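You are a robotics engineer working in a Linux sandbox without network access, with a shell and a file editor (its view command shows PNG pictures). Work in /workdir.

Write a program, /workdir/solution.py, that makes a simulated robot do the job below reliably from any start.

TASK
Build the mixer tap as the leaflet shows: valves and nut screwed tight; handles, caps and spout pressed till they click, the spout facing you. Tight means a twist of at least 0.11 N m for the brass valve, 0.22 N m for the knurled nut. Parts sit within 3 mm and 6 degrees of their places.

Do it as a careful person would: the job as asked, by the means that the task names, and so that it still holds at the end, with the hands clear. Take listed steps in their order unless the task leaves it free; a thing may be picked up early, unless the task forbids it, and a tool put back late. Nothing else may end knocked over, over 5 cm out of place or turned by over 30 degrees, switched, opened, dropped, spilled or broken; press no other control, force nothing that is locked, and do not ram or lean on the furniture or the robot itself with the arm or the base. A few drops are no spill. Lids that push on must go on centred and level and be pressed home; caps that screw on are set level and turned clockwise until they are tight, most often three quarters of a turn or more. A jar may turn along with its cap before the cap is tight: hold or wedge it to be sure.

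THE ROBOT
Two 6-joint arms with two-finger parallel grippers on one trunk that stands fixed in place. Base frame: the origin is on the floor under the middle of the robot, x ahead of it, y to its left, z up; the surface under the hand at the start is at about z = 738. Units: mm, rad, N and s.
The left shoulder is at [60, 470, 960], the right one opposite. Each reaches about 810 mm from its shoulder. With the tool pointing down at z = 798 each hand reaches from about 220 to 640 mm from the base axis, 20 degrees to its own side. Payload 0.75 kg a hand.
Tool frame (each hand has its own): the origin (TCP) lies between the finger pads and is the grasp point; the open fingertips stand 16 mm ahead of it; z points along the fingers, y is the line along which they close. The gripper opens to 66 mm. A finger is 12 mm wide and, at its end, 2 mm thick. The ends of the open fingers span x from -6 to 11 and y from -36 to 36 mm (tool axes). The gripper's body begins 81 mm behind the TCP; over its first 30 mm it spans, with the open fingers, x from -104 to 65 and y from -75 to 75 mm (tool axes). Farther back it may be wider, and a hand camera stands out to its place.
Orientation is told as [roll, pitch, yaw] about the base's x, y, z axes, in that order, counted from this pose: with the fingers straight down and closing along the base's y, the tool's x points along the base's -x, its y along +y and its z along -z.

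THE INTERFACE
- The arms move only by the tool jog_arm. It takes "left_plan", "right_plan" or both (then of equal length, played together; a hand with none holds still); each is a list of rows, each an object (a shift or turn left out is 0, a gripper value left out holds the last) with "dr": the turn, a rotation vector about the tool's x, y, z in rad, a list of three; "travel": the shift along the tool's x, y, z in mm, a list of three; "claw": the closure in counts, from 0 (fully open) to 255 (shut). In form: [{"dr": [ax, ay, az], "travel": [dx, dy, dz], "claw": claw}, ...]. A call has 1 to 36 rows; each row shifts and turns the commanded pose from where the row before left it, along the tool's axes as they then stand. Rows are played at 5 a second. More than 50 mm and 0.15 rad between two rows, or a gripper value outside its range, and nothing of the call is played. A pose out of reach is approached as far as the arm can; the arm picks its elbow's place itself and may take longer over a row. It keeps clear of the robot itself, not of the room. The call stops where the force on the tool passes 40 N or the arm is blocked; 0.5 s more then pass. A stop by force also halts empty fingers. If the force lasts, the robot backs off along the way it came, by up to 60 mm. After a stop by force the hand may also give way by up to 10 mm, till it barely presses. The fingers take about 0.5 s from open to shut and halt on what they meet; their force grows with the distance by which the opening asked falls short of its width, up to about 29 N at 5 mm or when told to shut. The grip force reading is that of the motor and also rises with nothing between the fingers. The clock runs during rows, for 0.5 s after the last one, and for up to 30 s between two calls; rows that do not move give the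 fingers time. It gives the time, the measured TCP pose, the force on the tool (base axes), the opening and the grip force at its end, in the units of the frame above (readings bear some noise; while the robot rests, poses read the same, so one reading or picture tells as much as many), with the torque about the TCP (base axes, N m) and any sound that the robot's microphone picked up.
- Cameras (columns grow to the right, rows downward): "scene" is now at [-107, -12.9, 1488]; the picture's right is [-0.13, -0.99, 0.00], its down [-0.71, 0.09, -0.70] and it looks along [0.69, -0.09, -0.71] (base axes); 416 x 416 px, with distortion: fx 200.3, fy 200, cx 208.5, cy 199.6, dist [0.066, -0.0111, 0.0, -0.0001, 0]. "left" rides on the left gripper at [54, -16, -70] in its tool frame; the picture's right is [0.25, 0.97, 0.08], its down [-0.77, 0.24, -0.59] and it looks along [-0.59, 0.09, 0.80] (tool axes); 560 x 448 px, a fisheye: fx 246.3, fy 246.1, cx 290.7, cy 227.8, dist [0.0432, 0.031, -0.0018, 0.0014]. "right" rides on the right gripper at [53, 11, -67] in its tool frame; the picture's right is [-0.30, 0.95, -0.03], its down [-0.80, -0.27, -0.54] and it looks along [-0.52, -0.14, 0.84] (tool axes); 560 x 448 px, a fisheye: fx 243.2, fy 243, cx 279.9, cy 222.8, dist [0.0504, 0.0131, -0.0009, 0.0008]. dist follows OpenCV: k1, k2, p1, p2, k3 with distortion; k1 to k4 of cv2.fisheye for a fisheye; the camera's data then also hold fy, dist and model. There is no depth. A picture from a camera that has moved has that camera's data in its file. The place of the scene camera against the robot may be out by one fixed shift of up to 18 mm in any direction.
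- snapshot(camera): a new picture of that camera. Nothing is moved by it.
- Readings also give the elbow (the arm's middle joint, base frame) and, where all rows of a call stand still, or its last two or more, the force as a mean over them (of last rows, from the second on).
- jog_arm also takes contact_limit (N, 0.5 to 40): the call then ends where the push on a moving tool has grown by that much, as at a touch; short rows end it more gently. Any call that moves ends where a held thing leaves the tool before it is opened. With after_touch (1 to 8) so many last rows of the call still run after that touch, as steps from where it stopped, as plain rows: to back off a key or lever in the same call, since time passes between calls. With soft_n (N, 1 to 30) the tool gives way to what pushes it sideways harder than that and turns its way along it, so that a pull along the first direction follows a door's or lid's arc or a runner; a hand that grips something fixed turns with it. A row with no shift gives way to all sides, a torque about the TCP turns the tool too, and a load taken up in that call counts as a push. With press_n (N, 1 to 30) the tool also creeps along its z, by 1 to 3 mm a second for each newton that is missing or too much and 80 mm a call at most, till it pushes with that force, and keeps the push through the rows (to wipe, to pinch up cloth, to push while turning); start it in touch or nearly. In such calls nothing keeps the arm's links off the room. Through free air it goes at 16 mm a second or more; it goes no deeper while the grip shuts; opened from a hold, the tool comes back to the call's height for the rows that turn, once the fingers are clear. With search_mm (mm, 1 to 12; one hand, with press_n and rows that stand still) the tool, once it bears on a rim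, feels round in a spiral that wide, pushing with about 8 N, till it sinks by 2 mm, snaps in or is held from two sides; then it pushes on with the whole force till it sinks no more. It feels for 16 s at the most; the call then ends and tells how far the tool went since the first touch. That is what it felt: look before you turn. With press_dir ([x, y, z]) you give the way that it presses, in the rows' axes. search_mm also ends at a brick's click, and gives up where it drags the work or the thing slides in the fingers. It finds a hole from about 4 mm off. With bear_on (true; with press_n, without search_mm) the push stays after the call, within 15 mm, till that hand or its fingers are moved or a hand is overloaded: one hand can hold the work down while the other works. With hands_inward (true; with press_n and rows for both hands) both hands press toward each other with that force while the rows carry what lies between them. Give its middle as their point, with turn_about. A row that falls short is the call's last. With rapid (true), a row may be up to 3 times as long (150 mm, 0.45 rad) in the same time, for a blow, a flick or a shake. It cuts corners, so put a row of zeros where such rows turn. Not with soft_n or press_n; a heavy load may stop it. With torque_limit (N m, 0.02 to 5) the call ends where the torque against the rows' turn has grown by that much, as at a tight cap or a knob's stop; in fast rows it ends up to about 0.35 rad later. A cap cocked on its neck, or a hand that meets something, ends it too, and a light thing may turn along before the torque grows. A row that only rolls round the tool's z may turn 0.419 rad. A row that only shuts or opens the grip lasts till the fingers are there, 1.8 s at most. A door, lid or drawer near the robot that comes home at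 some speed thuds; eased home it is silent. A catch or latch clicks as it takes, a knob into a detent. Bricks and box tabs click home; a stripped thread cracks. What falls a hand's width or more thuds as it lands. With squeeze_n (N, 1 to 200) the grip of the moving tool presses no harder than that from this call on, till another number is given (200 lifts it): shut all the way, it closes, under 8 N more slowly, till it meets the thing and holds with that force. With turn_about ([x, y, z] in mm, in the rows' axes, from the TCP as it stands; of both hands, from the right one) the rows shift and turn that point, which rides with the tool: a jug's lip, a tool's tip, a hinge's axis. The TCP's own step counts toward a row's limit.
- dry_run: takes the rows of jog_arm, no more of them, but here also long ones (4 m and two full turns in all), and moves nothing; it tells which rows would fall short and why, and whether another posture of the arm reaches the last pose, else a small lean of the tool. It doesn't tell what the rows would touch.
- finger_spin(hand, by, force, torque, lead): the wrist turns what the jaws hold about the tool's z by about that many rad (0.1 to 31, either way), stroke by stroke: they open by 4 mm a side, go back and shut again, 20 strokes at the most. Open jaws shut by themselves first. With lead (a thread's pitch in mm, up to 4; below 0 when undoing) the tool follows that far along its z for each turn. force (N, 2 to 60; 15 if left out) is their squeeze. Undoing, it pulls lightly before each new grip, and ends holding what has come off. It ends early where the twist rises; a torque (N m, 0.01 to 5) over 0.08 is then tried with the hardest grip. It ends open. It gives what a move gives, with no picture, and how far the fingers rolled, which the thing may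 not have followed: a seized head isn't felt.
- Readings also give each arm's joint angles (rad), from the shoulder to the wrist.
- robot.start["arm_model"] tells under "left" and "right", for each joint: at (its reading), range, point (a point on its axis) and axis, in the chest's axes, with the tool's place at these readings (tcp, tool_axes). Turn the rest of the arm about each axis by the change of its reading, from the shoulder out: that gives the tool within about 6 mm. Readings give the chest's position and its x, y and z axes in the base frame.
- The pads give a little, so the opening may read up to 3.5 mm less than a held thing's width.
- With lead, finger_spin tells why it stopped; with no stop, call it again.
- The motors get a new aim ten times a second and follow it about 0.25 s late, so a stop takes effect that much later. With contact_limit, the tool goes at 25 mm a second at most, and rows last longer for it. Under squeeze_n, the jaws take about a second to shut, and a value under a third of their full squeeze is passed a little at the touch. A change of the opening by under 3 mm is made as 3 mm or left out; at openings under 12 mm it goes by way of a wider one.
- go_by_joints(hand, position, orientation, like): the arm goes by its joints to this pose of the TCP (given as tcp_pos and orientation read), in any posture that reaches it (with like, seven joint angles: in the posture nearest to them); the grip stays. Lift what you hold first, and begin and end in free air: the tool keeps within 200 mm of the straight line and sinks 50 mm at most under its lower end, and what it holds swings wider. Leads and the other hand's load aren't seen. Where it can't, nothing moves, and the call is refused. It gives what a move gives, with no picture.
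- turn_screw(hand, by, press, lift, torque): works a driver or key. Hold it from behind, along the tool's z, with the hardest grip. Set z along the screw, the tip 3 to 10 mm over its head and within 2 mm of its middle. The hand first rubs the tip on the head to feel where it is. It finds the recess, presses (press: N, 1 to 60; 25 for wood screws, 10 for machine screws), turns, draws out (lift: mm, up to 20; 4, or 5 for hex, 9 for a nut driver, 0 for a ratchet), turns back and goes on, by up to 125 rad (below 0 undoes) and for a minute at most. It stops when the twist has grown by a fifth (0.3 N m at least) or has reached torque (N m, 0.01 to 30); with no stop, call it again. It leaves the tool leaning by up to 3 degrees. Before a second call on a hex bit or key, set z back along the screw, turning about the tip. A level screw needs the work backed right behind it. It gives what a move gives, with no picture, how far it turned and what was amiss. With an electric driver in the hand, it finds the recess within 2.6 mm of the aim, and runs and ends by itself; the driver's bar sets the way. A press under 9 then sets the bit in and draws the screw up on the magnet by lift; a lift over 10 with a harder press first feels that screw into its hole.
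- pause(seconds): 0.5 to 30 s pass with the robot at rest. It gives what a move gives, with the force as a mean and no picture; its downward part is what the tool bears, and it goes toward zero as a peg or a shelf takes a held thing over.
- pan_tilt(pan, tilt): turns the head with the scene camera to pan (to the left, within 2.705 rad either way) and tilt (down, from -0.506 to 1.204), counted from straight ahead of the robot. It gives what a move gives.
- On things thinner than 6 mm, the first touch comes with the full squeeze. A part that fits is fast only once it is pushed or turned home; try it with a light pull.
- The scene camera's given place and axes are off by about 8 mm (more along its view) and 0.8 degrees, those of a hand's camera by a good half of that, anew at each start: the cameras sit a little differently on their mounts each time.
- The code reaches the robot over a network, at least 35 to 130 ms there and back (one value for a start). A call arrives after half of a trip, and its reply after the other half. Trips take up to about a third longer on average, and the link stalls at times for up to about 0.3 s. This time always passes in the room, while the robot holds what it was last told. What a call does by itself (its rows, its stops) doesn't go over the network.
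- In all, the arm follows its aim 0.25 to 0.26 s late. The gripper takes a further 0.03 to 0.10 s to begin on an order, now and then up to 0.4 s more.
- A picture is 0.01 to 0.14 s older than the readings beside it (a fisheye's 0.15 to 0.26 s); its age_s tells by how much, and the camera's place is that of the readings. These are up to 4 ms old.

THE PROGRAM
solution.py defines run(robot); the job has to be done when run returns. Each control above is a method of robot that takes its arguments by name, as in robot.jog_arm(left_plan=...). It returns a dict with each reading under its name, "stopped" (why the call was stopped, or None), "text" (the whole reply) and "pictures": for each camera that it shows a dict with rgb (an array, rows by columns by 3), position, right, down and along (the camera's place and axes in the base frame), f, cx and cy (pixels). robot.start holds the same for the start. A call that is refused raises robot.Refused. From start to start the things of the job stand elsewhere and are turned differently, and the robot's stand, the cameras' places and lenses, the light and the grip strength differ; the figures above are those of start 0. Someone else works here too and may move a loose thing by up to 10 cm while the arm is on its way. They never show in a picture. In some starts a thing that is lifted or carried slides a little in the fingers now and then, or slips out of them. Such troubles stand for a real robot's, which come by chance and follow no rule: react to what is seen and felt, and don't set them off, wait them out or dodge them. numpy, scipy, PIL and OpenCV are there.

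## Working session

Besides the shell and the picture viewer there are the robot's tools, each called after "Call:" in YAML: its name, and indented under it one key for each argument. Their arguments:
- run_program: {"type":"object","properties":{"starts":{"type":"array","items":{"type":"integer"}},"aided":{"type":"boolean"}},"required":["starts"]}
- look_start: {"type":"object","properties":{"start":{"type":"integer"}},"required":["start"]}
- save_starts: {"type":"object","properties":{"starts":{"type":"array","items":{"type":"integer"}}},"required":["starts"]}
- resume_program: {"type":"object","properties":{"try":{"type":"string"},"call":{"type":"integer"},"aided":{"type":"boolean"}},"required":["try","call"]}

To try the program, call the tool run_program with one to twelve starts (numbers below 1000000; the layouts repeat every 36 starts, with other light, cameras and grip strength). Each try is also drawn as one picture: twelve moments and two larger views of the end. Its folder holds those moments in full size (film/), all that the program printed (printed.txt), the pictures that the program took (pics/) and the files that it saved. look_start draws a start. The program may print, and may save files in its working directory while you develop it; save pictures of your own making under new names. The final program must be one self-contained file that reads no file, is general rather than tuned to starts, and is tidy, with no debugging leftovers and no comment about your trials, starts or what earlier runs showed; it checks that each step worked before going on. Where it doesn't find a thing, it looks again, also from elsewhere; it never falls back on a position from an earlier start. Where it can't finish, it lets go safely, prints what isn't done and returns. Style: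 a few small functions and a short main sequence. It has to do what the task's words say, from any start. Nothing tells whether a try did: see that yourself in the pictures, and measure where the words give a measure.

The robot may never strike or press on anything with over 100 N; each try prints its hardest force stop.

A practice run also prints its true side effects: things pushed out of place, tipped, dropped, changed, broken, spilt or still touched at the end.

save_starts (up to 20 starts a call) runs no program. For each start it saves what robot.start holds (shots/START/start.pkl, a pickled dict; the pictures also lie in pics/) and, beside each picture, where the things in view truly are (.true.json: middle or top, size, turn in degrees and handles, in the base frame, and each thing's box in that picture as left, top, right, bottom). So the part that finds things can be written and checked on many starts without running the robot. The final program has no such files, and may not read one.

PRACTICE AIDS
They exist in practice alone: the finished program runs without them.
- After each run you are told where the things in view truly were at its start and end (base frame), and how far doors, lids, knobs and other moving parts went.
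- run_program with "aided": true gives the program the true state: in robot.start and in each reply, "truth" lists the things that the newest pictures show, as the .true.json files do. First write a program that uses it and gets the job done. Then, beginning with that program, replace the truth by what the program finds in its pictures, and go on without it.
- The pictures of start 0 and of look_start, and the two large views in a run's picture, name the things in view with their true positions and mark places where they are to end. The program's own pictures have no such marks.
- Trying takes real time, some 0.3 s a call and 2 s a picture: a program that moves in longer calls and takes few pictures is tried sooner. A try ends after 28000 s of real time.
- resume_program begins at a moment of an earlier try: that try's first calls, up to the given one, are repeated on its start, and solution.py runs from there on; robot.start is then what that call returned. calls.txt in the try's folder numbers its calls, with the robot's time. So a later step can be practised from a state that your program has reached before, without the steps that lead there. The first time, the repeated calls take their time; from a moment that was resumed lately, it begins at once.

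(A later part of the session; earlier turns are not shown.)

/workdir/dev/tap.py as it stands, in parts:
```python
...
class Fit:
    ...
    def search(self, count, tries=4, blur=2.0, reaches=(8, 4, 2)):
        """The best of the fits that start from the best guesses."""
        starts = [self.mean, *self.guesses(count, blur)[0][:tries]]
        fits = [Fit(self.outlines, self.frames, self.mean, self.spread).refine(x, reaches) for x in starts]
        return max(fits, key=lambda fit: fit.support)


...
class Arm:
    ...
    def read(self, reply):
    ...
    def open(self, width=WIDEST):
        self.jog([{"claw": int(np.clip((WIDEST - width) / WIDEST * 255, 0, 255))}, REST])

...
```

```bash
cd /workdir; cat src/e_world.py dev/lab.py dev/stub_aided.py dev/build.py dev/lg.sh dev/sum.py
```

```text
# ---------------------------------------------------------------- the work place

BOARD, SCALE, BODY = slice(12, 16), 16, slice(17, 20)
TABLE = solid(lattice((-900, 900), (-500, 500), (-60, -12)))
LEAFLET = solid([(x, y, z) for x in (-300, 300)
                 for y, z in ((185, -12), (265, 260), (450, 260), (450, -12))])
HOLDER = (345, 20.5, 2)
SPOUT_SPACE = solid(lattice((-16, 16), (-110, 12), (95, 190)))


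@dataclass(eq=False)
class Part:
    """seat is its pose on the body, once it is there; fast tells that it is screwed or pressed home."""
    kind: str
    colour: str
    frame: np.ndarray
    seat: np.ndarray = None
    fast: bool = False


def flat(x, y, z, yaw, scale=1.0):
    return pose([0, 0, yaw, x, y, z]) @ scaled(scale)


def find_flat(view, kind, places, sigmas):
    """The best fit of a level thing near any of these (x, y, z, yaw, scale)."""
    def fit_at(place):
        return Fit([(view, view.outline(SHAPES[kind], flat(*place)))],
                   lambda x: [inv(view.frame) @ flat(*x)], place, spread_of(sigmas))
    guesses = [pair for place in places for pair in list(zip(*fit_at(place).guesses(5000, 1.4)))[:3]]
    guesses.sort(key=lambda pair: -pair[1])
    return max((fit_at(x).refine(x, (5, 3, 2)) for x, _ in guesses[:16]), key=lambda fit: fit.support)


class World:
    """What is known: a Kalman filter over both arms' biases, board, scale and body, and the parts."""

    def __init__(self, robot):
        self.robot, self.ear = robot, Ear()
        self.arms = [Arm(robot, self.ear, side) for side in ("left", "right")]
        self.state = np.zeros(20)
        self.spread = np.zeros((20, 20))
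        self.parts = []
        self.berth = None

    @property
    def scale(self):
        return self.state[SCALE]

    @property
    def board(self):
        return flat(*self.state[BOARD])

    @property
    def body(self):
        x, y, yaw = self.state[BODY]
        return flat(x, y, self.board[2, 3], yaw)

    @property
    def table(self):
        return self.board if self.berth is None else self.berth

    def other(self, arm):
        return self.arms[arm is self.arms[0]]

    def at(self, x, y, z):
        """A shift by nominal lengths."""
        return at(x * self.scale, y * self.scale, z * self.scale)

    def shape(self, kind, frame):
        return SHAPES[kind].moved(frame @ scaled(self.scale))

    def standing(self, *but):
        """The parts that no hand holds, but for the named ones."""
        return [part for part in self.parts if part not in (*but, *(arm.held for arm in self.arms))]

    def loose(self, kind, colour):
        parts = [part for part in self.parts if (part.kind, part.colour) == (kind, colour) and part.seat is None]
        if not parts:
            raise Failed(f"no {kind} is in sight")
        return parts

    def solids(self, *but):
        """All that stands on the table, but for the named things."""
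        things = [(kind, getattr(self, kind)) for kind in ("board", "body") if kind not in but]
        things += [(part.kind, part.frame) for part in self.standing(*but)]
        return Shape(solids=[piece for thing in things for piece in self.shape(*thing).solids])

    def obstacles(self, *but):
        spouts = [SPOUT_SPACE.moved(part.frame) for part in self.standing(*but) if part.kind == "spout"]
        return join([self.solids(*but), (TABLE + LEAFLET).moved(self.table), *spouts])

    def overview(self, attempt):
        """Start afresh: find the board and the body roughly, with the head's camera."""
        if attempt:
            self.robot.pan_tilt(pan=0.25 * np.sin(2.4 * attempt), tilt=0.85)
        view = View(self.robot.snapshot(camera="scene")["pictures"]["scene"])
        places = [(x, y, 750, -pi / 2, 0.96) for x in (380, 480, 580) for y in range(-360, 361, 120)]
        board = find_flat(view, "board", places, (40, 50, 3, 0.1, 0.025))
        x, y, z, _, scale = board.x
        body = find_flat(view, "body", [(x, y, z, i * pi / 12, scale) for i in range(24)],
                         (60, 90, 0.1, 0.1, 0.001))
        if min(board.support, body.support) < 0.4:
            raise Failed("the board and the body are not in sight")
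        bias = [0.018, 0.008, 0.008, 0.045, 0.035, 0.055]
        spread = spread_of(bias, bias, 20, 18, 8, 0.02, 0.025, 20, 18, 0.03)
        spread[[12, 13, 17, 18], [17, 18, 12, 13]] = 380, 310, 380, 310
        self.adopt(np.r_[self.state[:12], board.x, body.x[:2], body.x[3]], spread)
        self.read_labels([view])
        # Till it has been looked for, the spout counts as standing in its holder, to keep the arms off it.
        self.parts = self.parts or [Part("spout", "chrome", self.board @ self.at(*HOLDER))]

    def read_labels(self, views):
        """The body's outline hardly tells front from back, but its red and blue labels do."""
        spots = lattice((-15, -5, 5, 15), (-6, 0, 6), [24.5])
        front = 0
        for view, x, y in product(views, (-80, 80), (-42, 42)):
            points = apply(self.body @ scaled(self.scale), spots + (x, y, 0))
            front -= np.sign(x) * view.shows(points, self.solids()) @ view.values(view.image, points) @ (1, 0, -1)
        self.adopt(self.state + np.eye(20)[19] * pi * (front < 0), self.spread)

    def shifted(self, board, body):
        """Take note that the board and the body were moved to about there."""
        state = self.state.copy()
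        state[[12, 13, 15]], state[BODY] = [(*frame[:2, 3], yaw_of(frame)) for frame in (board, body)]
        self.adopt(state, self.spread + spread_of(np.zeros(12), 3, 3, 0, 0.01, 0, 4, 4, 0.04))

    def adopt(self, state, spread):
        """Take on a new estimate; the parts on the board and on the body go along."""
        before = inv(self.board)
        self.state, self.spread = state, spread
        for part in self.parts:
            if part.seat is not None:
                part.frame = self.body @ part.seat
            elif (np.abs(apply(before, middle_of(self, part))[:2]) < np.multiply((390, 150), self.scale)).all():
                part.frame = self.board @ before @ part.frame

    def locate(self, arm, view, wide):
        """Work out where a hand's picture was taken, and learn from it. False if it can't."""
        own = slice(0, 6) if arm.side == "left" else slice(6, 12)

        def place(bias):
            tool = arm.forward(arm.angles + bias)
            view.frame = tool @ arm.mount
            view.cover = join(FINGER_SOLID.moved(tool @ frame @ at(dx, dy, 0))
                              for frame in finger_frames(arm.width) for dx, dy in ((1, 1), (-1, -1)))
            if arm.held:
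                view.cover += self.shape(arm.held.kind, tool @ arm.hold @ at(0, 0, -1) @ scaled(1.08))

        def frames(x):
            camera = inv(arm.forward(arm.angles + x[own] + x[20:]) @ arm.mount)
            return [camera @ flat(*x[12:17]), camera @ flat(x[17], x[18], x[14], x[19], x[SCALE])]

        def amiss(found):
            return len(found) > 80 and found.mean() < 0.3

        place(self.state[own])
        outlines = [(view, view.outline(SHAPES[kind], frame @ scaled(self.scale), self.solids(kind)))
                    for kind, frame in (("board", self.board), ("body", self.body))]
        spread = spread_of(np.zeros(12), 0.5, 0.5, 0, 0.001, 0, 1.5, 1.5, 0.01, [0.003] * 3, [0.005] * 3)
        spread[:20, :20] += self.spread
        fit = Fit(outlines, frames, np.r_[self.state, np.zeros(6)], spread)
        fit = fit.search(20000, 6) if wide else fit.search(500, 1)
        for i, shift in enumerate(((22, 22, 0, 0.035, 0, 0, 0, 0), (0, 0, 0, 0, 0, 20, 20, 0.12))):
            if wide and amiss(fit.found[i]):
                loose = spread_of(np.zeros(12), shift, np.zeros(6))
                moved = Fit(outlines, frames, fit.x, fit.covariance + loose).search(20000, 6)
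                fit = Fit(outlines, frames, fit.mean, fit.spread + loose).refine(moved.x)
        view.fit = fit
        located = fit.support > 0.4 and not any(map(amiss, fit.found))
        if located:
            self.adopt(fit.x[:20], fit.covariance[:20, :20])
            arm.bias = fit.x[own] + fit.x[20:]
        place(arm.bias)
        return located

    def look(self, arm, wide=False):
        view = arm.view()
        view.located = self.locate(arm, view, wide) or (not wide and self.locate(arm, view, True))
        return view

    def load_points(self, arm):
        """Points on the hand and on what it holds, in the tool frame."""
        points = hand_points(arm.width)
        if arm.held:
            edges = self.shape(arm.held.kind, arm.hold).edges
            points = np.vstack([points, edges[::len(edges) // 200 * 2 + 1, 0]])
        return points

    def route(self, arm, goal):
        return Route(arm, self.load_points(arm), self.obstacles(), goal)

    def travel(self, arm, goal):
        """Bring an arm to the goal, after sending the other one out of its way."""
        other = self.other(arm)
        if goal is not arm.home and not other.busy and other.from_home > 60:
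            self.travel(other, other.home)
        route = self.route(arm, goal)
        arm.follow(route.plain() or route.winding())

    def park(self):
        for arm in sorted(self.arms, key=lambda arm: arm.from_home):
            if arm.from_home > 60:
                self.travel(arm, arm.home)
import sys,pickle,os,time,traceback
import tap
from tap import *
np.set_printoptions(precision=1,suppress=True,linewidth=190)
NAME={'trim ring':'ring','nylon bush':'bush','knurled nut':'nut','valve cover':'cover','red cap':'cap','blue cap':'cap','cross handle':'handle','brass valve':'valve','curved spout':'spout'}
OUT=None;W=[None]
def P(*a):
    global OUT
    if OUT is None: OUT=open('out.txt','w')
    print(f'[{Rob.n}]',*[round(float(x),2) if isinstance(x,(float,np.floating)) else x for x in a],file=OUT,flush=True)
class Rob:
    n=0;truth=[];last=None;t=0
    def __init__(s,robot,n=0): s.r=robot;s.start=robot.start;s.Refused=robot.Refused;Rob.n=n;Rob.truth=robot.start.get('truth',[]);s.seen=list(Rob.truth)
    def __getattr__(s,name):
        def call(**kw):
            r=getattr(s.r,name)(**kw);Rob.n+=1;Rob.last=r;Rob.t=r.get('t',Rob.t)
            if 'truth' in r: Rob.truth=r['truth'];s.seen+=r['truth']
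            extra=[l for l in r['text'].split('\n') if not l.startswith(('t:','left_','right_','chest','head','left joints','right joints','stops so far','truth'))] if name!='snapshot' else []
            if extra: P('   >>',name,' / '.join(extra).split('; the commanded')[0][:230])
            return r
        return call
def keep(w,tag,*more):
    r=w.robot;w.robot=None
    for a in w.arms: a.robot=None
    pickle.dump((Rob.n,w,*more),open(f'state_{tag}.pkl','wb'));w.robot=r
    for a in w.arms: a.robot=r
def restore(robot,path):
    n,w=pickle.load(open(path,'rb'))[:2];w.robot=Rob(robot,n);W[0]=w
    w.ear=Ear()
    for a in w.arms: a.robot=w.robot;a.ear=w.ear
    return w
def true_parts(w):
    seen=w.robot.seen;b=[t for t in seen if t['name']=='tap parts board'][-1];off=w.board[:3,3]-[*b['centre'][:2],b['foot_top_z'][0]+12*w.scale];out=[]
    for t in seen[::-1]:
        k=NAME.get(t['name'])
        if not k: continue
        if k=='spout': F=w.board@w.at(345,20.5,2)@rz(np.radians(t['yaw']-b['yaw']))@rx(.05)
        else: F=at(*(t['centre']+off))@rz(np.radians(t['yaw']))@rx(np.radians(t['tilt']))@w.at(0,0,-KINDS[k].height/2)
        same=[p for p in out if p.kind==k]
        if len(same)<KINDS[k].count and all(norm((p.frame-F)[:3,3])>25 for p in same): out.append(Part(k,t['name'].split()[0] if k in('cap','valve') else 'chrome' if k=='spout' else 'grey',F))
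    return out
def rel(name,near=None):
    """truth of a thing in the body's frame"""
    b=[t for t in Rob.truth if t['name']=='tap body']
    if not b: return ''
    b=b[0];B=inv(at(*b['centre'][:2],b['foot_top_z'][0])@rz(np.radians(b['yaw'])));s=b['size'][0]/260
    L=[(apply(B,[*t['centre'][:2],t['foot_top_z'][0]])/s,t['yaw']-b['yaw'],t['tilt']) for t in Rob.truth if NAME.get(t['name'])==name]
    if near is not None: L=sorted(L,key=lambda l:norm(l[0][:2]-near[:2]))[:1]
    return 'T'+' '.join(f'{l[0]} y{l[1]:.0f} t{l[2]}' for l in L)
def show(M): return np.r_[M[:3,3],np.degrees(turn_of(M))]
def onbody(w,F):
    M=inv(w.body)@F;return f'{M[:3,3]/w.scale} y{np.degrees(yaw_of(M)):.0f} t{np.degrees(np.arccos(M[2,2].clip(-1,1))):.1f}'
def where(w,p,F=None):
    F=p.frame if F is None else F;return f'{p.kind} {onbody(w,F)} '+rel(p.kind,(inv(w.body)@F)[:3,3])
def inhand(a): return where(W[0],a.held,a.tool@a.hold) if a.held else ''
def hook(name,before=None,after=None,owner=tap):
    f=getattr(owner,name)
    def g(*a,**k):
        if before: before(*a,**k)
        t=time.process_time();r=f(*a,**k);g.cpu=time.process_time()-t
        if after: after(r,*a,**k)
        return r
    setattr(owner,name,g)
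def tb(): return [(t['centre'][:2],t['yaw'],t['tilt']) for t in Rob.truth if t['name'] in('tap body','tap parts board')]
def lean(M): return int(round(np.degrees(np.arccos(np.clip(-M[2,2],-1,1)))))
def instrument():
    tap.print=lambda *a:P('!!',*a)
    hook('__init__',after=lambda r,w,robot:W.__setitem__(0,w),owner=World)
    hook('locate',after=lambda r,w,a,v,wide:r or P('   locate failed',v.fit.support,[(len(f),round(float(f.sum()/(len(f)+.01)),2)) for f in v.fit.found]),owner=World)
    hook('winding',after=lambda r,*a:P('   winding',len(r)),owner=Route)
    hook('fit_mount',after=lambda r,*a:P('calibrate',r[1]))
    hook('mount',before=lambda w,k,c,x:(P('==',k,x,'t',Rob.t),keep(w,Rob.n)))
    hook('face_front',before=lambda w:(P('== body t',Rob.t),keep(w,Rob.n)))
    est=lambda w:(w.state[17:19],np.degrees(wrap(w.state[19])),w.state[12:14],np.degrees(wrap(w.state[15])),tb())
    hook('plan_turn',before=lambda w,a:keep(w,Rob.n),after=lambda r,w,a:P('turn',np.degrees(a),'from',(inv(w.board)@w.body)[:2,3],'to',(inv(w.board)@r[0][-1])[:2,3],r[0][-1][:2,3],[p.kind for p in r[1]]))
    hook('slide_board',before=lambda w,g:P('slide by',(g-w.board)[:2,3],'to',g[:2,3]),after=lambda r,w,g:P('slid',*est(w)))
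    hook('carry_body',after=lambda r,w,*a:P('carried',*est(w)))
    hook('follow',after=lambda r,a,path,push=None:push and push<0 and P('   pull',push,a.force,a.twist,a.width,(a.tool-a.forward(path[-1]))[:2,3],a.tool[2,3]),owner=Arm)
    hook('relax',before=lambda a:norm(a.force)>18 and P('   relax from',a.force,a.twist,a.width),owner=Arm)
    hook('pick',before=lambda w,c:P('pick',c.arm.side,'cost',c.cost,'leans',lean(c.part.frame@c.grip),lean(c.frame@c.grip),where(w,c.part)),after=lambda r,w,c:P('   got',c.arm.width-c.width,show(c.grip@c.arm.hold)))
    hook('best_relay',after=lambda r,w,*a:P('relay to',onbody(w,r.frame),'cpu',tap.best_relay.cpu))
    hook('refit',after=lambda r,w,p,v,s:len(v)==1 and (P('   refit',r,where(w,p)),keep(w,Rob.n)))
    hook('refit_hold',after=lambda r,w,a,v,h:(P('   hold',r,a.hold[:3,3],inhand(a)),keep(w,Rob.n)))
    hook('lower',after=lambda r,a,g,s,e:P('   lower',r,'of',s,a.force,inhand(a)))
    hook('push_home',after=lambda r,a,m:P('   push',a.ear.clicked,a.force,inhand(a)))
    hook('shut',after=lambda r,a:P('   shut',a.width,Rob.last[a.side+'_gripper_force'],a.force),owner=Arm)
    hook('inspect',after=lambda r,w,a,p:P('   level',r-KINDS[p.kind].level,p.fast))
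    hook('roll',after=lambda r,a,ang,*x,**k:ang>0 and P('   roll',ang,a.angles[5],'tw',a.twist,a.width,a.force),owner=Arm)
    def saveviews(r,w,*a):
        P('survey',len(r),np.array([v.fit.support for v in r])*100//1,w.state[12:]);keep(w,f'survey{Rob.n}',[(v.lens,v.frame,v.cover) for v in r],true_parts(w) if Rob.truth else None,w.robot.seen[-600:])
    hook('survey',after=saveviews)
    def found(r,w,V):
        M={id(p):m for m,p in r};T=true_parts(w) if Rob.truth else [];tl=lambda p:np.degrees(np.arccos(p.frame[2,2].clip(-1,1)))
        def one(p):
            t=min([t for t in T if t.kind==p.kind] or [p],key=lambda t:norm(middle_of(w,t)-middle_of(w,p)));d=norm(middle_of(w,t)-middle_of(w,p))
            return f'{p.kind[:3]}{M.get(id(p),0)*100:.0f}'+(f't{tl(p):.0f}' if tl(p)>5 else '')+('S' if p.seat is not None else '')+(f'(BAD d{d:.0f} t{tl(t):.0f})' if d>8 or abs(tl(t)-tl(p))>9 else '')
        P('found',len(w.parts),*[one(p) for p in w.parts if id(p) in M or (p.kind=='spout' and p.seat is None)],'cpu',round(tap.find_parts.cpu));keep(w,Rob.n)
    hook('find_parts',after=found)
def go(robot,state=None,first=0):
    instrument()
    try:
        if state is None: return tap.run(Rob(robot))
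        w=restore(robot,'/workdir/runs/'+state)
        if first<0: tap.persist(w,tap.face_front)
        for s in STEPS[max(first,0):]: tap.persist(w,tap.mount,*s)
        tap.persist(w,tap.put_back)
        for a in w.arms: w.travel(a,a.home)
    except Exception: P('!! CRASH',traceback.format_exc())
    finally: P('END t',Rob.t,'cpu',time.process_time())
import sys;sys.path.insert(0,'/workdir/dev')
import lab
def run(robot): lab.go(robot)
import glob,sys
src='\n\n'.join(open(f).read() for f in sorted(glob.glob('/workdir/src/*.py')))
open('/workdir/dev/tap.py','w').write(src)
if 'final' in sys.argv: open('/workdir/solution.py','w').write(src)
#!/bin/sh
# lg run from to
awk -v a=$2 -v b=$3 '{n=substr($1,2)+0; if(n>=a&&n<=b) print}' /workdir/runs/$1/out.txt | sed 's/   */ /g' | cut -c1-${4:-170}
import sys,re,glob
for run in sys.argv[1:]:
    L=open(run+'/out.txt').read().split('\n');print('#####',run.split('/')[-1],'grip',next((l.split()[3] for l in L if '   shut' in l),''));line='';last='';tw=0
    def flush():
        global line
        if line: print(line)
        line=''
    for i,l in enumerate(L):
        t=l.split()
        if len(t)<2: continue
        if t[1]=='==': line+=f' |{t[0]}{t[2]}'
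        elif t[1]=='pick': line+=f' {t[2][0].upper()}'+(f'{t[6]}/{t[7]}' if int(t[6])+int(t[7])>20 else '')
        elif t[1]=='relay': line+=' relay'
        elif t[1]=='lower': line+='.'
        elif t[1]=='roll': tw=t[5]
        elif t[1]=='refit': last=l
        elif t[1]=='push': line+=f' push{t[2][0]}'+re.search(r'(-?\d+)\.\d* *\]',l)[1]+(lambda m:f' y{(int(m[1])+45)%90-45}t{m[2]}' if m and re.search('handle|spout',l) else '')(re.search(r'T\[.*\] y(\S+) t(\S+)',l))
        elif t[1]=='level':
            m=re.search(r'T\[(.*)\] y(\S+) t(\S+)',last);line+=f' lv{float(t[2]):.0f}'+(f' tw{tw}' if tw else '');tw=0
            if m and re.search('handle|spout',last): line+=f' y{(int(m[2])+45)%90-45}t{m[3]}'
        elif t[1]=='slid': line+=' slid'
        elif t[1]=='turn': line+=f' turn{float(t[2]):.0f}'
        elif t[1]=='winding': line+=' wind'
        elif t[1]=='locate': line+='?'
        elif t[1] in('!!','found') or t[1]=='END' or (t[1]=='>>' and not re.search('snap$|torque grew',l)):
            flush();print('  ',re.sub(r'\(the readings.*|the force on the tool passed its limit','',l)[:150])
            if 'CRASH' in l: print('\n'.join(L[i+1:][-9:]))
    flush()
```

```bash
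cd /workdir; cat src/g2_search.py src/h_body.py
```

```text
# ---------------------------------------------------------------- searching for loose parts

TINTS = {"wood": (0.03, -0.03), "grey": (-0.15, 0.3), "brass": (0.12, -0.55),
         "red": (0.9, 0.2), "blue": (-0.5, 0.9)}
SURE, LIKELY = 0.44, 0.31


def tint_maps(world, view):
    """For each colour, the pixels that have it. Colours are told against the board's wood."""
    def chroma(colours):
        return np.log((colours[..., ::2] + 5) / (colours[..., 1:2] + 5))

    wood = apply(world.board, lattice(range(-340, 341, 20), range(-130, 131, 20), [0]))
    wood = np.median(view.values(view.image, wood)[view.shows(wood, world.solids())], 0)
    nearest = np.argmin([norm(chroma(view.image) - chroma(wood) - tint, axis=2) for tint in TINTS.values()], 0)
    return {colour: (nearest == i).astype("f4") for i, colour in enumerate(TINTS)}


def grounded(world, points):
    """The places on the table, the board or the body that lie under these points."""
    points, fixed = np.array(points), world.solids(*world.parts)
    points[:, 2] = world.board[2, 3] - 12 * world.scale
    for level in world.board[2, 3] + np.multiply((0, 8, 24.3, 48.7), world.scale):
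        points[fixed.distance(points * (1, 1, 0) + (0, 0, level - 1), 1) < 0, 2] = level
    return points


def sites(world, views, colour):
    """The places round which the pictures are richest in bent edges and in this colour."""
    points = apply(between(world.board, world.table, 0.5), lattice(range(-600, 601, 5), range(-260, 221, 5), [0]))
    points, logs, shown = grounded(world, points), [], []
    for view in views:
        field = view.edge_map(1.0)
        total, straight, tint = (cv2.GaussianBlur(image, (0, 0), 13)
                                 for image in (norm(field, axis=2), field, view.tints[colour]))
        rich = (0.01 + total - norm(straight, axis=2)) * (0.01 + tint).clip(0, 0.25)
        logs.append(np.log(1e-6 + view.values(rich, points + (0, 0, 14))))
        shown.append(view.shows(points + (0, 0, 14), world.solids()))
    seen = np.sum(shown, 0)
    score = np.exp(np.sum(logs, 0, where=np.array(shown)) / seen.clip(1)) * (seen > 2)
    score[points[:, 2] > world.board[2, 3] + 15] *= 0.15
    for _ in range(30):
        site = points[score.argmax()]
        score -= 1.2 * score.max() * np.exp(-0.5 * (norm((points - site)[:, :2], axis=1) / 18) ** 2)
        yield site


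def upended(world, kind):
    """A part's pose upside down. A ring counts as the same either side up."""
    return np.eye(4) if kind == "ring" else world.at(0, 0, KINDS[kind].height) @ rx(pi)


def rests(world, kind, site):
    """The poses in which a part may lie there: any side up, on each level nearby or across a step."""
    x, y, z = (grounded(world, site + around(16, 18)) - site).round(1).T
    planes = [at(0, 0, level) for level in {0, *z}]
    for tilt in (0.3, 0.5, 0.7) if np.ptp(z) > 9 else ():
        edge = np.array([y @ z, -x @ z, 1e-6])
        planes.append(pose([*edge * tilt / norm(edge), 0, 0, z.min() + 17 * tilt]))
    upright = np.eye(4), upended(world, kind)
    poses = [rz(i * pi / 6) @ way for i in range(max(1, 12 // KINDS[kind].sides)) for way in upright]
    poses += [rz(i * pi / 6) @ lying(world, kind) for i in range(0 if kind == "ring" else 12)]
    return [at(*site) @ plane @ way for plane, way in product(planes, poses)]


def clearest(world, views, point):
    """The six views that show this place best."""
    spots, solids = point + around(8, 16), world.solids()
    worth = [view.shows(spots, solids).mean() ** 2 / norm(view.eye - point) for view in views]
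    return [views[i] for i in np.argsort(worth)[:-7:-1]]


def merit(world, views, part):
    """Fit a supposed part closely; tells how well its edges, its colour and its way of lying agree."""
    solids, views = world.solids(), clearest(world, views, middle_of(world, part))
    for share in (1, 1, 0.4):
        fit, placed = fit_part(world, part.kind, part.frame, middle_of(world, part), views,
                               np.multiply((0.1, 0.1, 0.15, 3, 3, 2), share), solids)
        fit = fit.thinned().search(500, 1, 1.0, (3, 2))
        part.frame = placed(fit.x)
        if fit.support < 0.28:
            return 0
    inner = part.frame @ world.at(0, 0, KINDS[part.kind].height / 10) @ scaled(0.8 * world.scale)
    tinted = sum(view.values(view.tints[part.colour], apply(inner, edges[:, 0])).sum()
                 for view, edges in fit.outlines if len(edges))
    found = np.concatenate(fit.found)
    if tinted < len(found) / 2 or solids.distance(world.shape(part.kind, part.frame).edges[:, 0]).min() < -7:
        return 0
    on_body = middle_of(world, part)[2] > world.board[2, 3] + 29
    return found.sum() / (len(found) + 50 * (part.colour == "grey")) + 0.02 * part.frame[2, 2] - 0.07 * on_body


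def matches(world, views, kind, colour, frames):
    """The best matches near any of these frames, each with its merit."""
    parts, scores = [Part(kind, colour, frame) for frame in frames], []
    near = clearest(world, views, middle_of(world, parts[0]))[:4]
    for part in parts:
        fit, placed = fit_part(world, kind, part.frame, middle_of(world, part), near, (0.01, 0.01, 0.15, 10, 10, 0.1))
        draws, agreement = fit.thinned().guesses(2000 if kind == "valve" else 600, 1.5)
        part.frame = placed(draws[0])
        scores.append(agreement[0])
    found = [(merit(world, views, parts[i]), parts[i]) for i in np.argsort(scores)[-3:]]
    reverse = Part(kind, colour, max(found, key=lambda match: match[0])[1].frame @ upended(world, kind))
    return found + [(merit(world, views, reverse), reverse)]


def settled(world, part):
    """The nearest pose in which a part can truly lie: square on what is under it, a valve on one of its flats."""
    middle, axis = middle_of(world, part), part.frame[:3, 2]
    heading, tilt = rz(np.arctan2(axis[0], -axis[1])), np.arctan2(norm(axis[:2]), axis[2])
    roll = 0 if part.kind == "valve" and abs(axis[2]) < 0.7 else yaw_of(inv(heading @ rx(tilt)) @ part.frame)
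    tilt -= wrap(4 * tilt) / 4 * (abs(wrap(4 * tilt)) < 0.36)
    frame = at(*middle) @ heading @ rx(tilt) @ rz(roll) @ world.at(0, 0, -KINDS[part.kind].height / 2)
    gap = world.shape(part.kind, frame).edges[:, 0, 2].min() - grounded(world, [middle])[0, 2]
    return at(0, 0, -gap * (abs(gap) < 4)) @ frame


def missing(world, colour):
    """The kinds of this colour of which a part has yet to be found."""
    lack = Counter(step[:2] for step in STEPS) - Counter((part.kind, part.colour) for part in world.parts)
    return [kind for kind, its in lack if its == colour]


def accept(world, found, least):
    """Take the best of these matches for missing parts, each in a place of its own."""
    for worth, part in sorted(found, key=lambda match: -match[0]):
        free = world.solids("board", "body").distance(middle_of(world, part)[None]) > 3
        if worth > least and free and part.kind in missing(world, part.colour):
            part.seat = seat_of(world, part)
            if part.seat is None and part.kind != "spout":
                part.frame = settled(world, part)
            world.parts.append(part)
    return found


def find_parts(world, views):
    """Search the pictures for all parts that are neither held nor on the tap: first where they were."""
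    former = [part for part in world.standing() if part.seat is None]
    world.parts = [part for part in world.parts if part not in former]
    if missing(world, "chrome"):
        find_spout(world, views, [part.frame for part in former if part.kind == "spout"])
    found = accept(world, [(merit(world, views, part), part) for part in former if part.kind != "spout"], SURE)
    for colour in TINTS:
        for site in sites(world, views, colour):
            if not missing(world, colour):
                break
            found += accept(world, [match for kind in missing(world, colour)
                                    for match in matches(world, views, kind, colour, rests(world, kind, site))], SURE)
    accept(world, found, LIKELY)
    return found


def find_spout(world, views, former):
    """The spout stands in its holder or on the tap, turned any way, or else it lies somewhere."""
    def match(frames, sigmas, count):
        guesses = []
        for frame in frames:
            middle = apply(frame, (0, -30, 110))
            fit, placed = fit_part(world, "spout", frame, middle, clearest(world, views, middle)[:4], sigmas)
            draws, agreement = fit.guesses(count, 2.0)
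            guesses.append((agreement[0], Part("spout", "chrome", placed(draws[0]))))
        best = [part for _, part in sorted(guesses, key=lambda guess: -guess[0])[:6]]
        return [(refit(world, part, clearest(world, views, middle_of(world, part)), (0.03, 0.03, 0.05, 3, 3, 3)), part)
                for part in best]

    turns = [rz(i * pi / 12) for i in range(24)]
    stands = world.board @ world.at(*HOLDER), world.body @ world.at(0, 0, KINDS["spout"].rest)
    found = match(former + [stand @ turn for stand, turn in product(stands, turns)], (0.04, 0.04, 0.08, 4, 4, 1), 2000)
    accept(world, found, SURE)
    if missing(world, "chrome"):
        spots = apply(world.board, lattice(range(-440, 441, 80), range(-160, 161, 80), [0]))
        found += match([at(*spot) @ turn @ lying(world, "spout") @ side
                        for spot, turn, side in product(spots, turns, turns[::12])], (0.06, 0.06, 0.08, 28, 28, 6), 3000)
        accept(world, found, LIKELY)


def look_round(world, attempt=0):
    """Find the board, the body and all loose parts afresh."""
    views = survey(world, attempt) if world.parts else []
    if len(views) < 20:
        world.park()
        world.overview(attempt)
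        views = survey(world, attempt)
    if len(views) < 13:
        raise Failed("the board and the body are not in sight")
    for view in views:
        view.tints = tint_maps(world, view)
    find_parts(world, views)
# ---------------------------------------------------------------- bringing the work within reach

def take_hold(world, arm, tool, opening):
    """Bring the open fingers round something on the board; tool() tells where by the latest picture."""
    arm.open(opening)
    world.travel(arm, tool() @ at(0, 0, -75))
    if not world.look(arm).located:
        raise Failed("the board is not where it was")
    arm.settle(tool() @ at(0, 0, -45), tool() @ at(0, 0, -28), 2)
    arm.move(tool(), 5)


def let_go(world, arms):
    for arm in arms:
        arm.relax()
    for arm in arms:
        arm.open(arm.width + 14)
        arm.move(arm.tool @ at(0, 0, -75))
        arm.anchor()
        arm.open()
        arm.busy = False
    if not any([world.look(arm, wide=True).located for arm in arms]):
        raise Failed("the board is not where it was")


def best_grip(arm, frames, grips, width, obstacles):
    """The cost and the best of these grips on something that is to go through the frames."""
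    tools = np.array([frame @ grips for frame in frames])
    costs, best = strain(arm, tools).max(0), (np.inf, None)
    for i in np.argsort(costs):
        if costs[i] < best[0] - 0.2 and np.abs(np.diff(arm.inverse(tools[:, i]), axis=0)).max() < 2:
            cost = (costs[i] + crowding(arm, tools[0, i], width, obstacles)
                    + max(crowding(arm, tool, width, Shape()) for tool in tools[::-4, i]))
            best = (cost, grips[i]) if cost < best[0] else best
    return best


def set_aside(world, part, body, keep_out):
    uncover(world, [part])
    seats = [body @ seat for kind, _, x in STEPS if kind == part.kind for seat in seats_of(world, kind, x)]
    put_down(world, best_relay(world, part, seats, keep_out))


def swing_spout(world, spout):
    """Swing the spout a quarter turn in its holder, with the fingers as a fork over its arch."""
    arm, foot, yaw = world.arms[1], at(*spout.frame[:3, 3]), yaw_of(inv(world.board) @ spout.frame)
    angles = np.linspace(0, pi / 2 * (yaw < pi / 4) - yaw, 20)
    turns = np.array([inv(spout.frame) @ foot @ rz(angle) @ inv(foot) @ spout.frame for angle in angles])
    grips = np.array([pinching(world.at(0, -48, 175), turn) for turn in (-pi / 2, pi / 2)])
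    cost, grip = best_grip(arm, spout.frame @ turns, grips, WIDEST, world.obstacles(spout))
    if cost < np.inf:
        take_hold(world, arm, lambda: spout.frame @ grip, WIDEST)
        arm.open(26)
        arm.follow(arm.inverse(spout.frame @ turns @ grip), push=0)
        spout.frame = spout.frame @ turns[-1]
        let_go(world, [arm])
        if refit(world, spout, [world.look(arm)], (0.02, 0.02, 0.15, 3, 3, 0.5)) < 0.35:
            raise Failed("the spout did not swing")


def uncover(world, parts):
    """Swing the spout away if one of these parts lies under it."""
    for spout, part in product(world.standing(*parts), set(parts) & set(world.standing())):
        if spout.kind == "spout" and spout.seat is None and spout.frame[2, 2] > 0.9:
            outlet = apply(spout.frame @ scaled(world.scale), (0, -96, 105))
            if norm((middle_of(world, part) - outlet)[:2]) < (60 if part.kind == "cap" else 75):
                swing_spout(world, spout)
                return


def slide_board(world, goal):
    """Slide the board over the table, each hand holding one of its pegs."""
    frames = [between(world.board, goal, u) for u in np.linspace(0, 1, 21)]
    for part in world.standing():
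        points = world.shape(part.kind, part.frame).edges[:, 0]
        if points[:, 2].min() < goal[2, 3] - 4 and min(world.shape("board", f).distance(points).min() for f in frames) < 15:
            set_aside(world, part, world.body, Shape())
    for arm in world.arms:
        options = []
        for x, y, width in ((270, -95, 38), (190, 0, 45)):
            grips = np.array([pinching(world.at(-arm.sign * x, y, 9), i * pi / 12, lean)
                              for i in range(24) for lean in np.radians(np.arange(-40, 41, 10))])
            options.append((*best_grip(arm, frames, grips, width, world.obstacles()), width))
        cost, grip, width = min(options, key=lambda option: option[0])
        if cost == np.inf:
            raise Failed("no peg of the board is free")
        take_hold(world, arm, lambda: world.board @ grip, width)
        arm.busy = True
    for arm in world.arms:
        arm.shut()
    holds = [inv(world.board) @ arm.tool for arm in world.arms]
    frames = [between(world.board, goal, u) for u in np.linspace(0, 1, 21)]
    reply = world.robot.jog_arm(**{f"{arm.side}_plan": arm.rows_along(arm.inverse(frames @ hold), 0)
                                   for arm, hold in zip(world.arms, holds)})
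    for arm in world.arms:
        arm.read(reply)
    (a, b), (c, d) = [hold[:3, 3] for hold in holds], [arm.tool[:3, 3] for arm in world.arms]
    yaw = np.arctan2(*(d - c)[1::-1]) - np.arctan2(*(b - a)[1::-1])
    board = at(*(c + d) / 2) @ rz(yaw) @ at(*(a + b) / -2)
    world.shifted(board, board @ inv(world.board) @ world.body)
    let_go(world, world.arms)


def reach_to(world, points):
    """How far each point is from each shoulder, seen from above."""
    return np.array([norm((points - arm.shoulder)[..., :2], axis=-1) for arm in world.arms])


def bring_near(world, to_lift):
    """Slide the board to where one hand can lift the body, or to where both can work on it."""
    def flaw(board):
        reach = reach_to(world, apply(board @ inv(world.board) @ world.body, [(-80, 0, 0), (0, 0, 0), (80, 0, 0)]))
        front = apply(board @ scaled(world.scale), [(-390, -150, 0), (390, -150, 0)])[:, 0].min()
        cost = max(0, 225 - front) / 3 + norm((board - world.board)[:2, 3]) / 100
        if to_lift:
            return cost + max(0, reach[:, 1].min() - 425) / 18
        return cost + max(0, reach.min(0).max() - 540) / 8 + (reach[:, 1] - 610).clip(0).sum() / 35

    best = min((world.berth @ at(x, y, 0) for x in range(-160, 201, 10) for y in range(-100, 1, 10)), key=flaw)
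    if flaw(world.board) > flaw(best) + 1.5:
        slide_board(world, best)


def plan_turn(world, angle):
    """The poses through which the body is carried to turn it, and the loose parts in its way."""
    def gaps(frames, things):
        middles, radii = map(np.array, zip(*things))
        local = np.einsum("fij,tj->fti", inv(frames), np.c_[middles, np.ones(len(middles))])[..., :2]
        return norm((np.abs(local) - np.multiply((130, 55), world.scale)).clip(0), axis=2).min(0) - radii

    loose = [part for part in world.standing() if part.seat is None]
    parts = [(middle_of(world, part), 28 if part.kind in ("handle", "valve") else 22) for part in loose]
    pegs = [piece[1:] for piece in world.shape("board", world.board).solids[1:]]
    room, near = (np.minimum(9, gaps([world.body], things) - 1) for things in (pegs, parts))
    even, best = np.linspace(0, 1, 33), (np.inf, None, None)
    early, late = (3 * even).clip(0, 1), (1.5 * even - 0.5).clip(0, 1)
    orders = (early, late), (even, even), (1 - early[::-1], 1 - late[::-1])
    for x, y, (shifts, turns) in product(range(-30, 31, 10), range(-70, 71, 10), orders):
        way = apply(world.board, (x, y, 0)) - world.body[:3, 3]
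        frames = np.array([at(*way * s) @ world.body @ rz(angle * t) for s, t in zip(shifts, turns)])
        clear, struck = gaps(frames, pegs), gaps(frames, parts) < near
        before, after = reach_to(world, frames[[0, -1], :3, 3]).min(0)
        cost = (2.5 * struck.sum() + 3 * (room - clear).clip(0).sum() + max(0, 18 - clear.min()) / 6 + norm(way) / 50
                + max(0, before - after) / 30 + max(0, after - 480) / 15 + max(0, 335 - frames[-1, 0, 3]) / 5)
        if cost < best[0]:
            best = cost, frames, [part for part, hit in zip(loose, struck) if hit]
    return best[1:]


def carry_body(world, frames):
    """Take the body by its middle, ease its weight and slide it through these poses while the grip lasts."""
    grips = np.array([pinching(world.at(0, 0, 33), turn, lean) for turn in (0, pi) for lean in (0, -0.2, 0.2)])
    cost, grip, arm = min(((*best_grip(arm, frames, grips, WIDEST, world.obstacles()), arm) for arm in world.arms),
                          key=lambda option: option[0] + norm(frames[0, :3, 3] - option[2].shoulder) / 20)
    if cost == np.inf:
        raise Failed("the body is out of reach")
    moves = inv(world.body) @ frames
    take_hold(world, arm, lambda: world.body @ grip, WIDEST)
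    arm.shut()
    start, width, grip = arm.tool, arm.width, inv(world.body) @ arm.tool
    legs = np.array_split(world.body @ moves @ grip, 11)
    rise, pried = 0, 0
    arm.move(at(0, 0, 7) @ start, push=-12)
    for leg in legs + [legs[-1][-1:]] * 2:
        if arm.stopped or abs(pried) > 0.25 or (rise > 12 and abs(arm.twist) > 0.3):
            break
        arm.follow(arm.inverse(at(0, 0, min(rise + 8, 14)) @ leg @ rz(pried + arm.twist / 16)), push=-12)
        rise, pried = (arm.tool - start)[2, 3], np.copysign(arm.width - width, arm.twist) / 20
    arm.move(at(0, 0, -rise) @ arm.tool, 2, push=-6 * (not arm.stopped))
    world.shifted(world.board, arm.tool @ rz(-pried) @ inv(grip))
    let_go(world, [arm])


def face_front(world):
    """Turn the body till its labels face the robot, and bring it to where both hands can work on it."""
    for _ in range(10):
        angle = wrap(-pi / 2 - yaw_of(world.body) + yaw_of(world.board) - yaw_of(world.berth))
        bring_near(world, to_lift=abs(angle) > 0.14)
        if abs(angle) <= 0.14:
            return
        frames, in_way = plan_turn(world, np.clip(angle, -2.4, 2.4))
        if in_way:
            set_aside(world, in_way[0], frames[-1], join(world.shape("body", frame) for frame in frames[::2]))
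        else:
            carry_body(world, frames)
    raise Failed("the body does not come round")


def put_back(world):
    """Slide the board back to where it lay."""
    for _ in range(3):
        if norm((world.board - world.berth)[:2, 3]) < 20:
            return
        slide_board(world, world.berth)
    raise Failed("the board does not go back")
```

```bash
cd /workdir; ls runs | tail -30; cat > tmp/low.py <<'E'
import sys,re,glob
for run in sorted(glob.glob('runs/03[2-9]*')):
    try: L=open(run+'/out.txt').read().split('\n')
    except: continue
    out=[];cur=None
    for l in L:
        t=l.split()
        if len(t)<3: continue
        if t[1]=='==': cur=[t[2]];out.append(cur)
        if t[1]=='lower' and cur and t[4]!='3':
            m=re.search(r'T\[(.*)\] y',l)
            if m:
                x,y,z=map(float,m[1].split());x=min(x-80,x,x+80,key=abs)
                cur.append(f'{float(t[2]):.1f}({(x*x+y*y)**.5:.1f},{z:.1f})')
    print(run)
    for c in out:
        if c[0] in sys.argv[1:]: print('   ',*c)
E
python tmp/low.py valve cap bush
```

```text
030_start45
030_start52
030_start59
030_start64
030_start68
030_start74
030_start80
030_start89
030_start92
031_start110
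031_start116
031_start124
031_start137
032_start110
032_start137
033_start110
034_start108
035_start108
036_start108
038_start114
038_start116
038_start124
038_start125
038_start136
038_start140
039_start108
039_start116
039_start137
039_start59
039_start92
runs/032_start110
    valve 3.2(0.4,58.3) 2.5(0.4,58.3) 2.8(0.4,58.3) 5.4(0.9,60.4) 3.2(0.2,58.3) 3.0(0.2,58.3) 6.8(3.3,62.6) 3.3(0.2,58.3) 3.0(0.2,58.3) 7.3(5.3,62.6) 3.3(0.2,58.3) 6.5(2.0,61.5)
    valve 1.3(0.9,58.3)
    valve 0.1(0.2,58.3)
    bush 3.2(1.1,79.8)
    cap -0.8(0.2,109.0)
    cap
    cap 1.5(1.1,110.0)
runs/032_start137
    valve -0.9(0.4,59.3)
    valve 0.2(1.4,59.3)
    bush 4.6(0.0,83.2) 1.6(0.0,80.1)
    cap 1.9(0.7,112.3)
    cap 2.5(1.4,112.3) 0.7(1.4,110.2)
runs/033_start110
runs/035_start108
runs/036_start108
    valve 0.7(0.4,59.5)
    valve -0.4(0.4,59.5)
    bush 3.4(0.0,81.4)
    cap 0.0(1.2,109.6)
    cap 1.3(0.4,109.6)
runs/038_start114
    valve 0.3(0.4,59.9)
    valve 0.8(0.8,59.9)
    bush 1.2(1.1,79.2)
    cap 0.0(0.4,110.2)
    cap 0.5(0.4,109.1)
runs/038_start116
    valve 3.4(0.4,59.3) 5.2(1.4,61.4) 2.2(0.4,59.3)
    valve 1.3(0.4,59.3)
    bush 2.3(1.0,79.0)
    cap 6.4(6.0,113.4) 3.7(4.5,113.4)
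    cap 1.2(0.9,110.2)
runs/038_start124
    valve -2.6(0.7,57.5)
    valve -0.9(0.4,57.5)
    bush 5.1(1.0,80.2) 2.7(0.0,78.1)
    cap 0.2(0.7,108.9)
    cap 1.1(0.4,108.9)
runs/038_start125
    valve 0.9(0.9,61.2)
    valve 4.4(0.9,61.2) 4.5(0.6,61.2) 4.3(0.9,61.2) 4.1(0.9,61.2) 4.1(0.7,61.2) 4.5(0.9,61.2) 4.3(0.9,61.2) 4.8(0.7,61.2) 4.2(0.9,61.2) 4.4(0.9,61.2) 6.4(5.2,63.4) 4.3(0.9,61.2)
    bush -0.1(1.1,78.4)
    cap 1.0(0.8,110.7)
    cap 0.1(0.6,110.7)
runs/038_start136
    valve 3.5(2.1,61.3) -0.6(0.3,58.1)
    valve 1.6(0.3,58.1)
    bush 8.2(4.2,84.6) 6.5(1.1,82.4) 8.0(3.4,84.6) 4.3(1.1,80.3)
    bush -0.8(0.0,76.1)
    cap 0.8(1.3,108.9)
    cap 1.7(0.3,109.9)
runs/038_start140
    valve -1.9(0.7,58.7)
    valve
    valve 2.7(0.7,51.6) 2.6(0.8,51.6) 2.8(0.8,51.6) 2.2(0.8,51.6) 2.7(0.8,51.6) 3.1(0.8,51.6) 3.0(0.8,51.6) 6.7(0.8,51.6) 2.8(0.8,51.6)
    bush 3.0(0.0,79.9)
    cap -1.4(0.7,108.2)
    cap -0.8(0.7,108.2)
runs/039_start108
runs/039_start116
runs/039_start137
runs/039_start59
runs/039_start92
```

```bash
cd /workdir; grep -n "== cap" runs/038_start116/out.txt; awk '/== cap -80/{f=1} f{print; n++} n>32{exit}' runs/038_start116/out.txt | sed 's/   */ /g' | cut -c1-170; echo; awk '/== valve 80/{f=1} f{print; n++} n>28{exit}' runs/038_start140/out.txt | sed 's/   */ /g' | cut -c1-170
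```

```text
238:[699] == cap -80 t 1395.8
259:[759] == cap 80 t 1508.7
[699] == cap -80 t 1395.8
[699] pick left cost 0.0 leans 0 0 cap [-258. -79.9 8. ] y87 t0.0 T[-257.7 -77.9 7.3] y-4 t0
[703] refit 0.72 cap [-260.7 -81.4 8.1] y87 t0.4 T[-257.7 -77.9 7.3] y-4 t0
[705] refit 0.75 cap [-261.4 -82.6 8.1] y87 t0.5 T[-257.7 -77.9 7.3] y-4 t0
[709] shut 18.6 33.0 [-1.1 0.7 3.2]
[710] got -1.21 [ 0. 0.1 -0.6 0.2 -0.3 -0.2]
[712] hold 0.7 0.72 [ 2. 0. 22.7] cap [-69.6 3. 150.2] y74 t5.4 T[-69.6 3.8 148.7] y-16 t4
[714] hold 0.71 0.71 [ 2.9 0.1 22.3] cap [-76.1 2.7 117.9] y75 t3.3 T[-74.8 4.2 116.5] y-16 t1
[721] lower 6.41 of 3.08 [ 4.6 -4.6 1.1] cap [-76.5 2.8 116.5] y75 t0.7 T[-75.8 4.3 113.4] y-15 t1
[723] hold 0.7 0.73 [ 2.8 0. 24.1] cap [-71.3 5.9 156.6] y75 t1.5 T[-70.4 7. 156. ] y-15 t1
[725] hold 0.76 0.71 [ 2.7 0.1 24.4] cap [-76.5 3.4 116.6] y75 t0.7 T[-75.8 4.3 116.5] y-15 t1
[732] lower 3.73 of 3.08 [ 7.5 -8.6 7.7] cap [-77.8 2.2 113.7] y75 t0.9 T[-76.9 3.3 113.4] y-15 t0
[738] push False [-6.1 7.9 22.5] cap [-78.9 0.8 105. ] y75 t0.1 T[-79.1 1.4 108.2] y-17 t21
[738] relax from [-6.1 7.9 22.5] 0.0 18.8
[742] refit 0.78 cap [-80.5 -0.9 109.9] y75 t0.6 T[-80.2 0.4 110.2] y-6 t0
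[742] level 1.14 False
[754] >> jog_arm heard: snap
[754] push True [ 7.6 -10.5 13.9] 
[754] relax from [ 7.6 -10.5 13.9] -0.02 6.0
[759] refit 0.69 cap [-80.5 -0.6 108.4] y75 t0.7 T[-80.2 0.4 109.2] y-6 t0
[759] level -0.39 True
[759] == cap 80 t 1508.7
[759] pick right cost 0.23 leans 0 0 cap [ 281.8 -112.7 8. ] y82 t0.0 T[ 279.7 -114.4 7.3] y-4 t0
[763] refit 0.7 cap [ 283. -115.6 8.1] y82 t0.5 T[ 279.7 -114.4 7.3] y-4 t0
[765] refit 0.76 cap [ 283.3 -117.3 8.1] y82 t0.6 T[ 279.7 -114.4 7.3] y-4 t0
[769] shut 18.6 32.9 [-0.8 0.4 9.5]
[770] got -1.21 [-0. -0.1 0.7 -0.2 -0.1 0.2]
[772] hold 0.7 0.62 [ 2.2 -0.1 22.1] cap [ 77.3 2.3 152.1] y106 t0.7 T[ 77.4 2.9 150.8] y19 t1
[774] hold 0.74 0.62 [ 2.2 -0.1 22.1] cap [ 79.3 0.6 119.1] y105 t0.2 T[ 79.3 0.7 117.5] y19 t0
[779] lower 1.21 of 3.08 [-3.7 -2.9 12.6] cap [ 79.7 0. 111.1] y105 t0.2 T[ 79.2 -0.3 110.2] y19 t1
[781] >> jog_arm heard: snap
[781] push True [ 1.2 0.9 16.7] cap [ 79.9 -0.3 110. ] y105 t0.4 T[ 80.2 -0.4 109.2] y18 t0
[785] refit 0.74 cap [ 79.7 -0.7 110. ] y105 t0.9 T[ 80.2 -0.4 109.2] y18 t0

[229] == valve 80 t 467.7
[229] pick right cost 11.77 leans 30 60 valve [ 216.7 -216.7 10.8] y-72 t90.0 T[80.6 0.3 51.6] y-154 t0
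[232] refit 0.51 valve [ 217.8 -216.5 10.4] y-72 t89.1 T[80.6 0.3 51.6] y-154 t0
[237] refit 0.47 valve [ 217.6 -216.2 10.5] y-72 t89.1 T[80.6 0.3 51.6] y-154 t0
[241] shut 23.8 32.7 [-0.3 -0.6 1.3]
[242] got -1.33 [-0.1 0.6 0.6 -0.3 0.3 -0.1]
[243] >> jog_arm stopped in row 5 (right hand): the held thing left the tool
[243] !! Trouble: the arm met something.
[303] survey 26 [68. 66. 68. 66. 69. 63. 69. 66. 66. 67. 65. 65. 64. 66. 58. 61. 53. 68. 49. 74. 72. 65. 69. 63. 60. 63.] [ 431.7 -183.2 757.2 -1.5 1. 491.6 -205. -1.5]
[303] found 13 spo0 cap91 cap88 bus68 nut61 cov59 han53 cov53 han52 val65t90 cpu 11
[303] == valve 80 t 594.6
[303] relay to [-140. -76.1 11. ] y-6 t90.0 cpu 18.54
[303] pick right cost 0.45 leans 0 0 valve [ 137.9 -197.5 10.8] y26 t90.0 T[80.6 0.3 51.6] y-154 t0
[306] refit 0.49 valve [ 137. -197.7 10.5] y26 t89.7 T[80.6 0.3 51.6] y-154 t0
[308] refit 0.44 valve [ 137.1 -197.7 10.3] y25 t89.5 T[80.6 0.3 51.6] y-154 t0
[312] shut 23.8 33.6 [-0.4 -1. 3. ]
[313] got -1.31 [ 0.1 -0.7 0.2 -0.2 -0.2 -0.2]
[315] hold 0.57 0.68 [-16. -0.3 12. ] valve [-144.8 -76.7 45.4] y-6 t88.5 T[80.6 0.3 51.6] y-154 t0
[321] lower -1.48 of 3 [-2.6 -3. 7.2] valve [-141.8 -75.3 9.6] y-6 t90.0 T[80.6 0.3 51.6] y-154 t0
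[324] pick right cost 9.53 leans 50 40 valve [-142.2 -75.9 11.1] y-6 t90.0 T[80.6 0.3 51.6] y-154 t0
[327] refit 0.51 valve [-143.3 -78.7 11.1] y-5 t89.9 T[80.6 0.3 51.6] y-154 t0
[329] refit 0.48 valve [-143.2 -81. 11.1] y-5 t89.8 T[80.6 0.3 51.6] y-154 t0
[334] shut 23.8 32.8 [-0.2 0.4 0.7]
[335] got -1.31 [-0. 0.5 0.9 -0.1 0.1 0.4]
[337] hold 0.5 0.66 [-8.7 -0. 24.5] valve [80.6 1.1 96.8] y74 t0.6 T[80.6 0.3 51.6] y-154 t0
[339] hold 0.52 0.65 [-8.8 -0.1 24.6] valve [78.6 -0.9 63.9] y75 t0.4 T[80.6 0.3 51.6] y-154 t0
[343] lower 2.71 of 3.56 [ 4.8 5.9 13.4] valve [79.3 0.1 60.1] y75 t0.5 T[80.6 0.3 51.6] y-154 t0
[345] hold 0.47 0.66 [-9.2 0. 25. ] valve [79.2 -0.5 84.4] y75 t1.3 T[80.6 0.3 51.6] y-154 t0
[347] hold 0.49 0.65 [-9. -0. 24.6] valve [78.6 -2.7 65. ] y74 t0.4 T[80.6 0.3 51.6] y-154 t0
```

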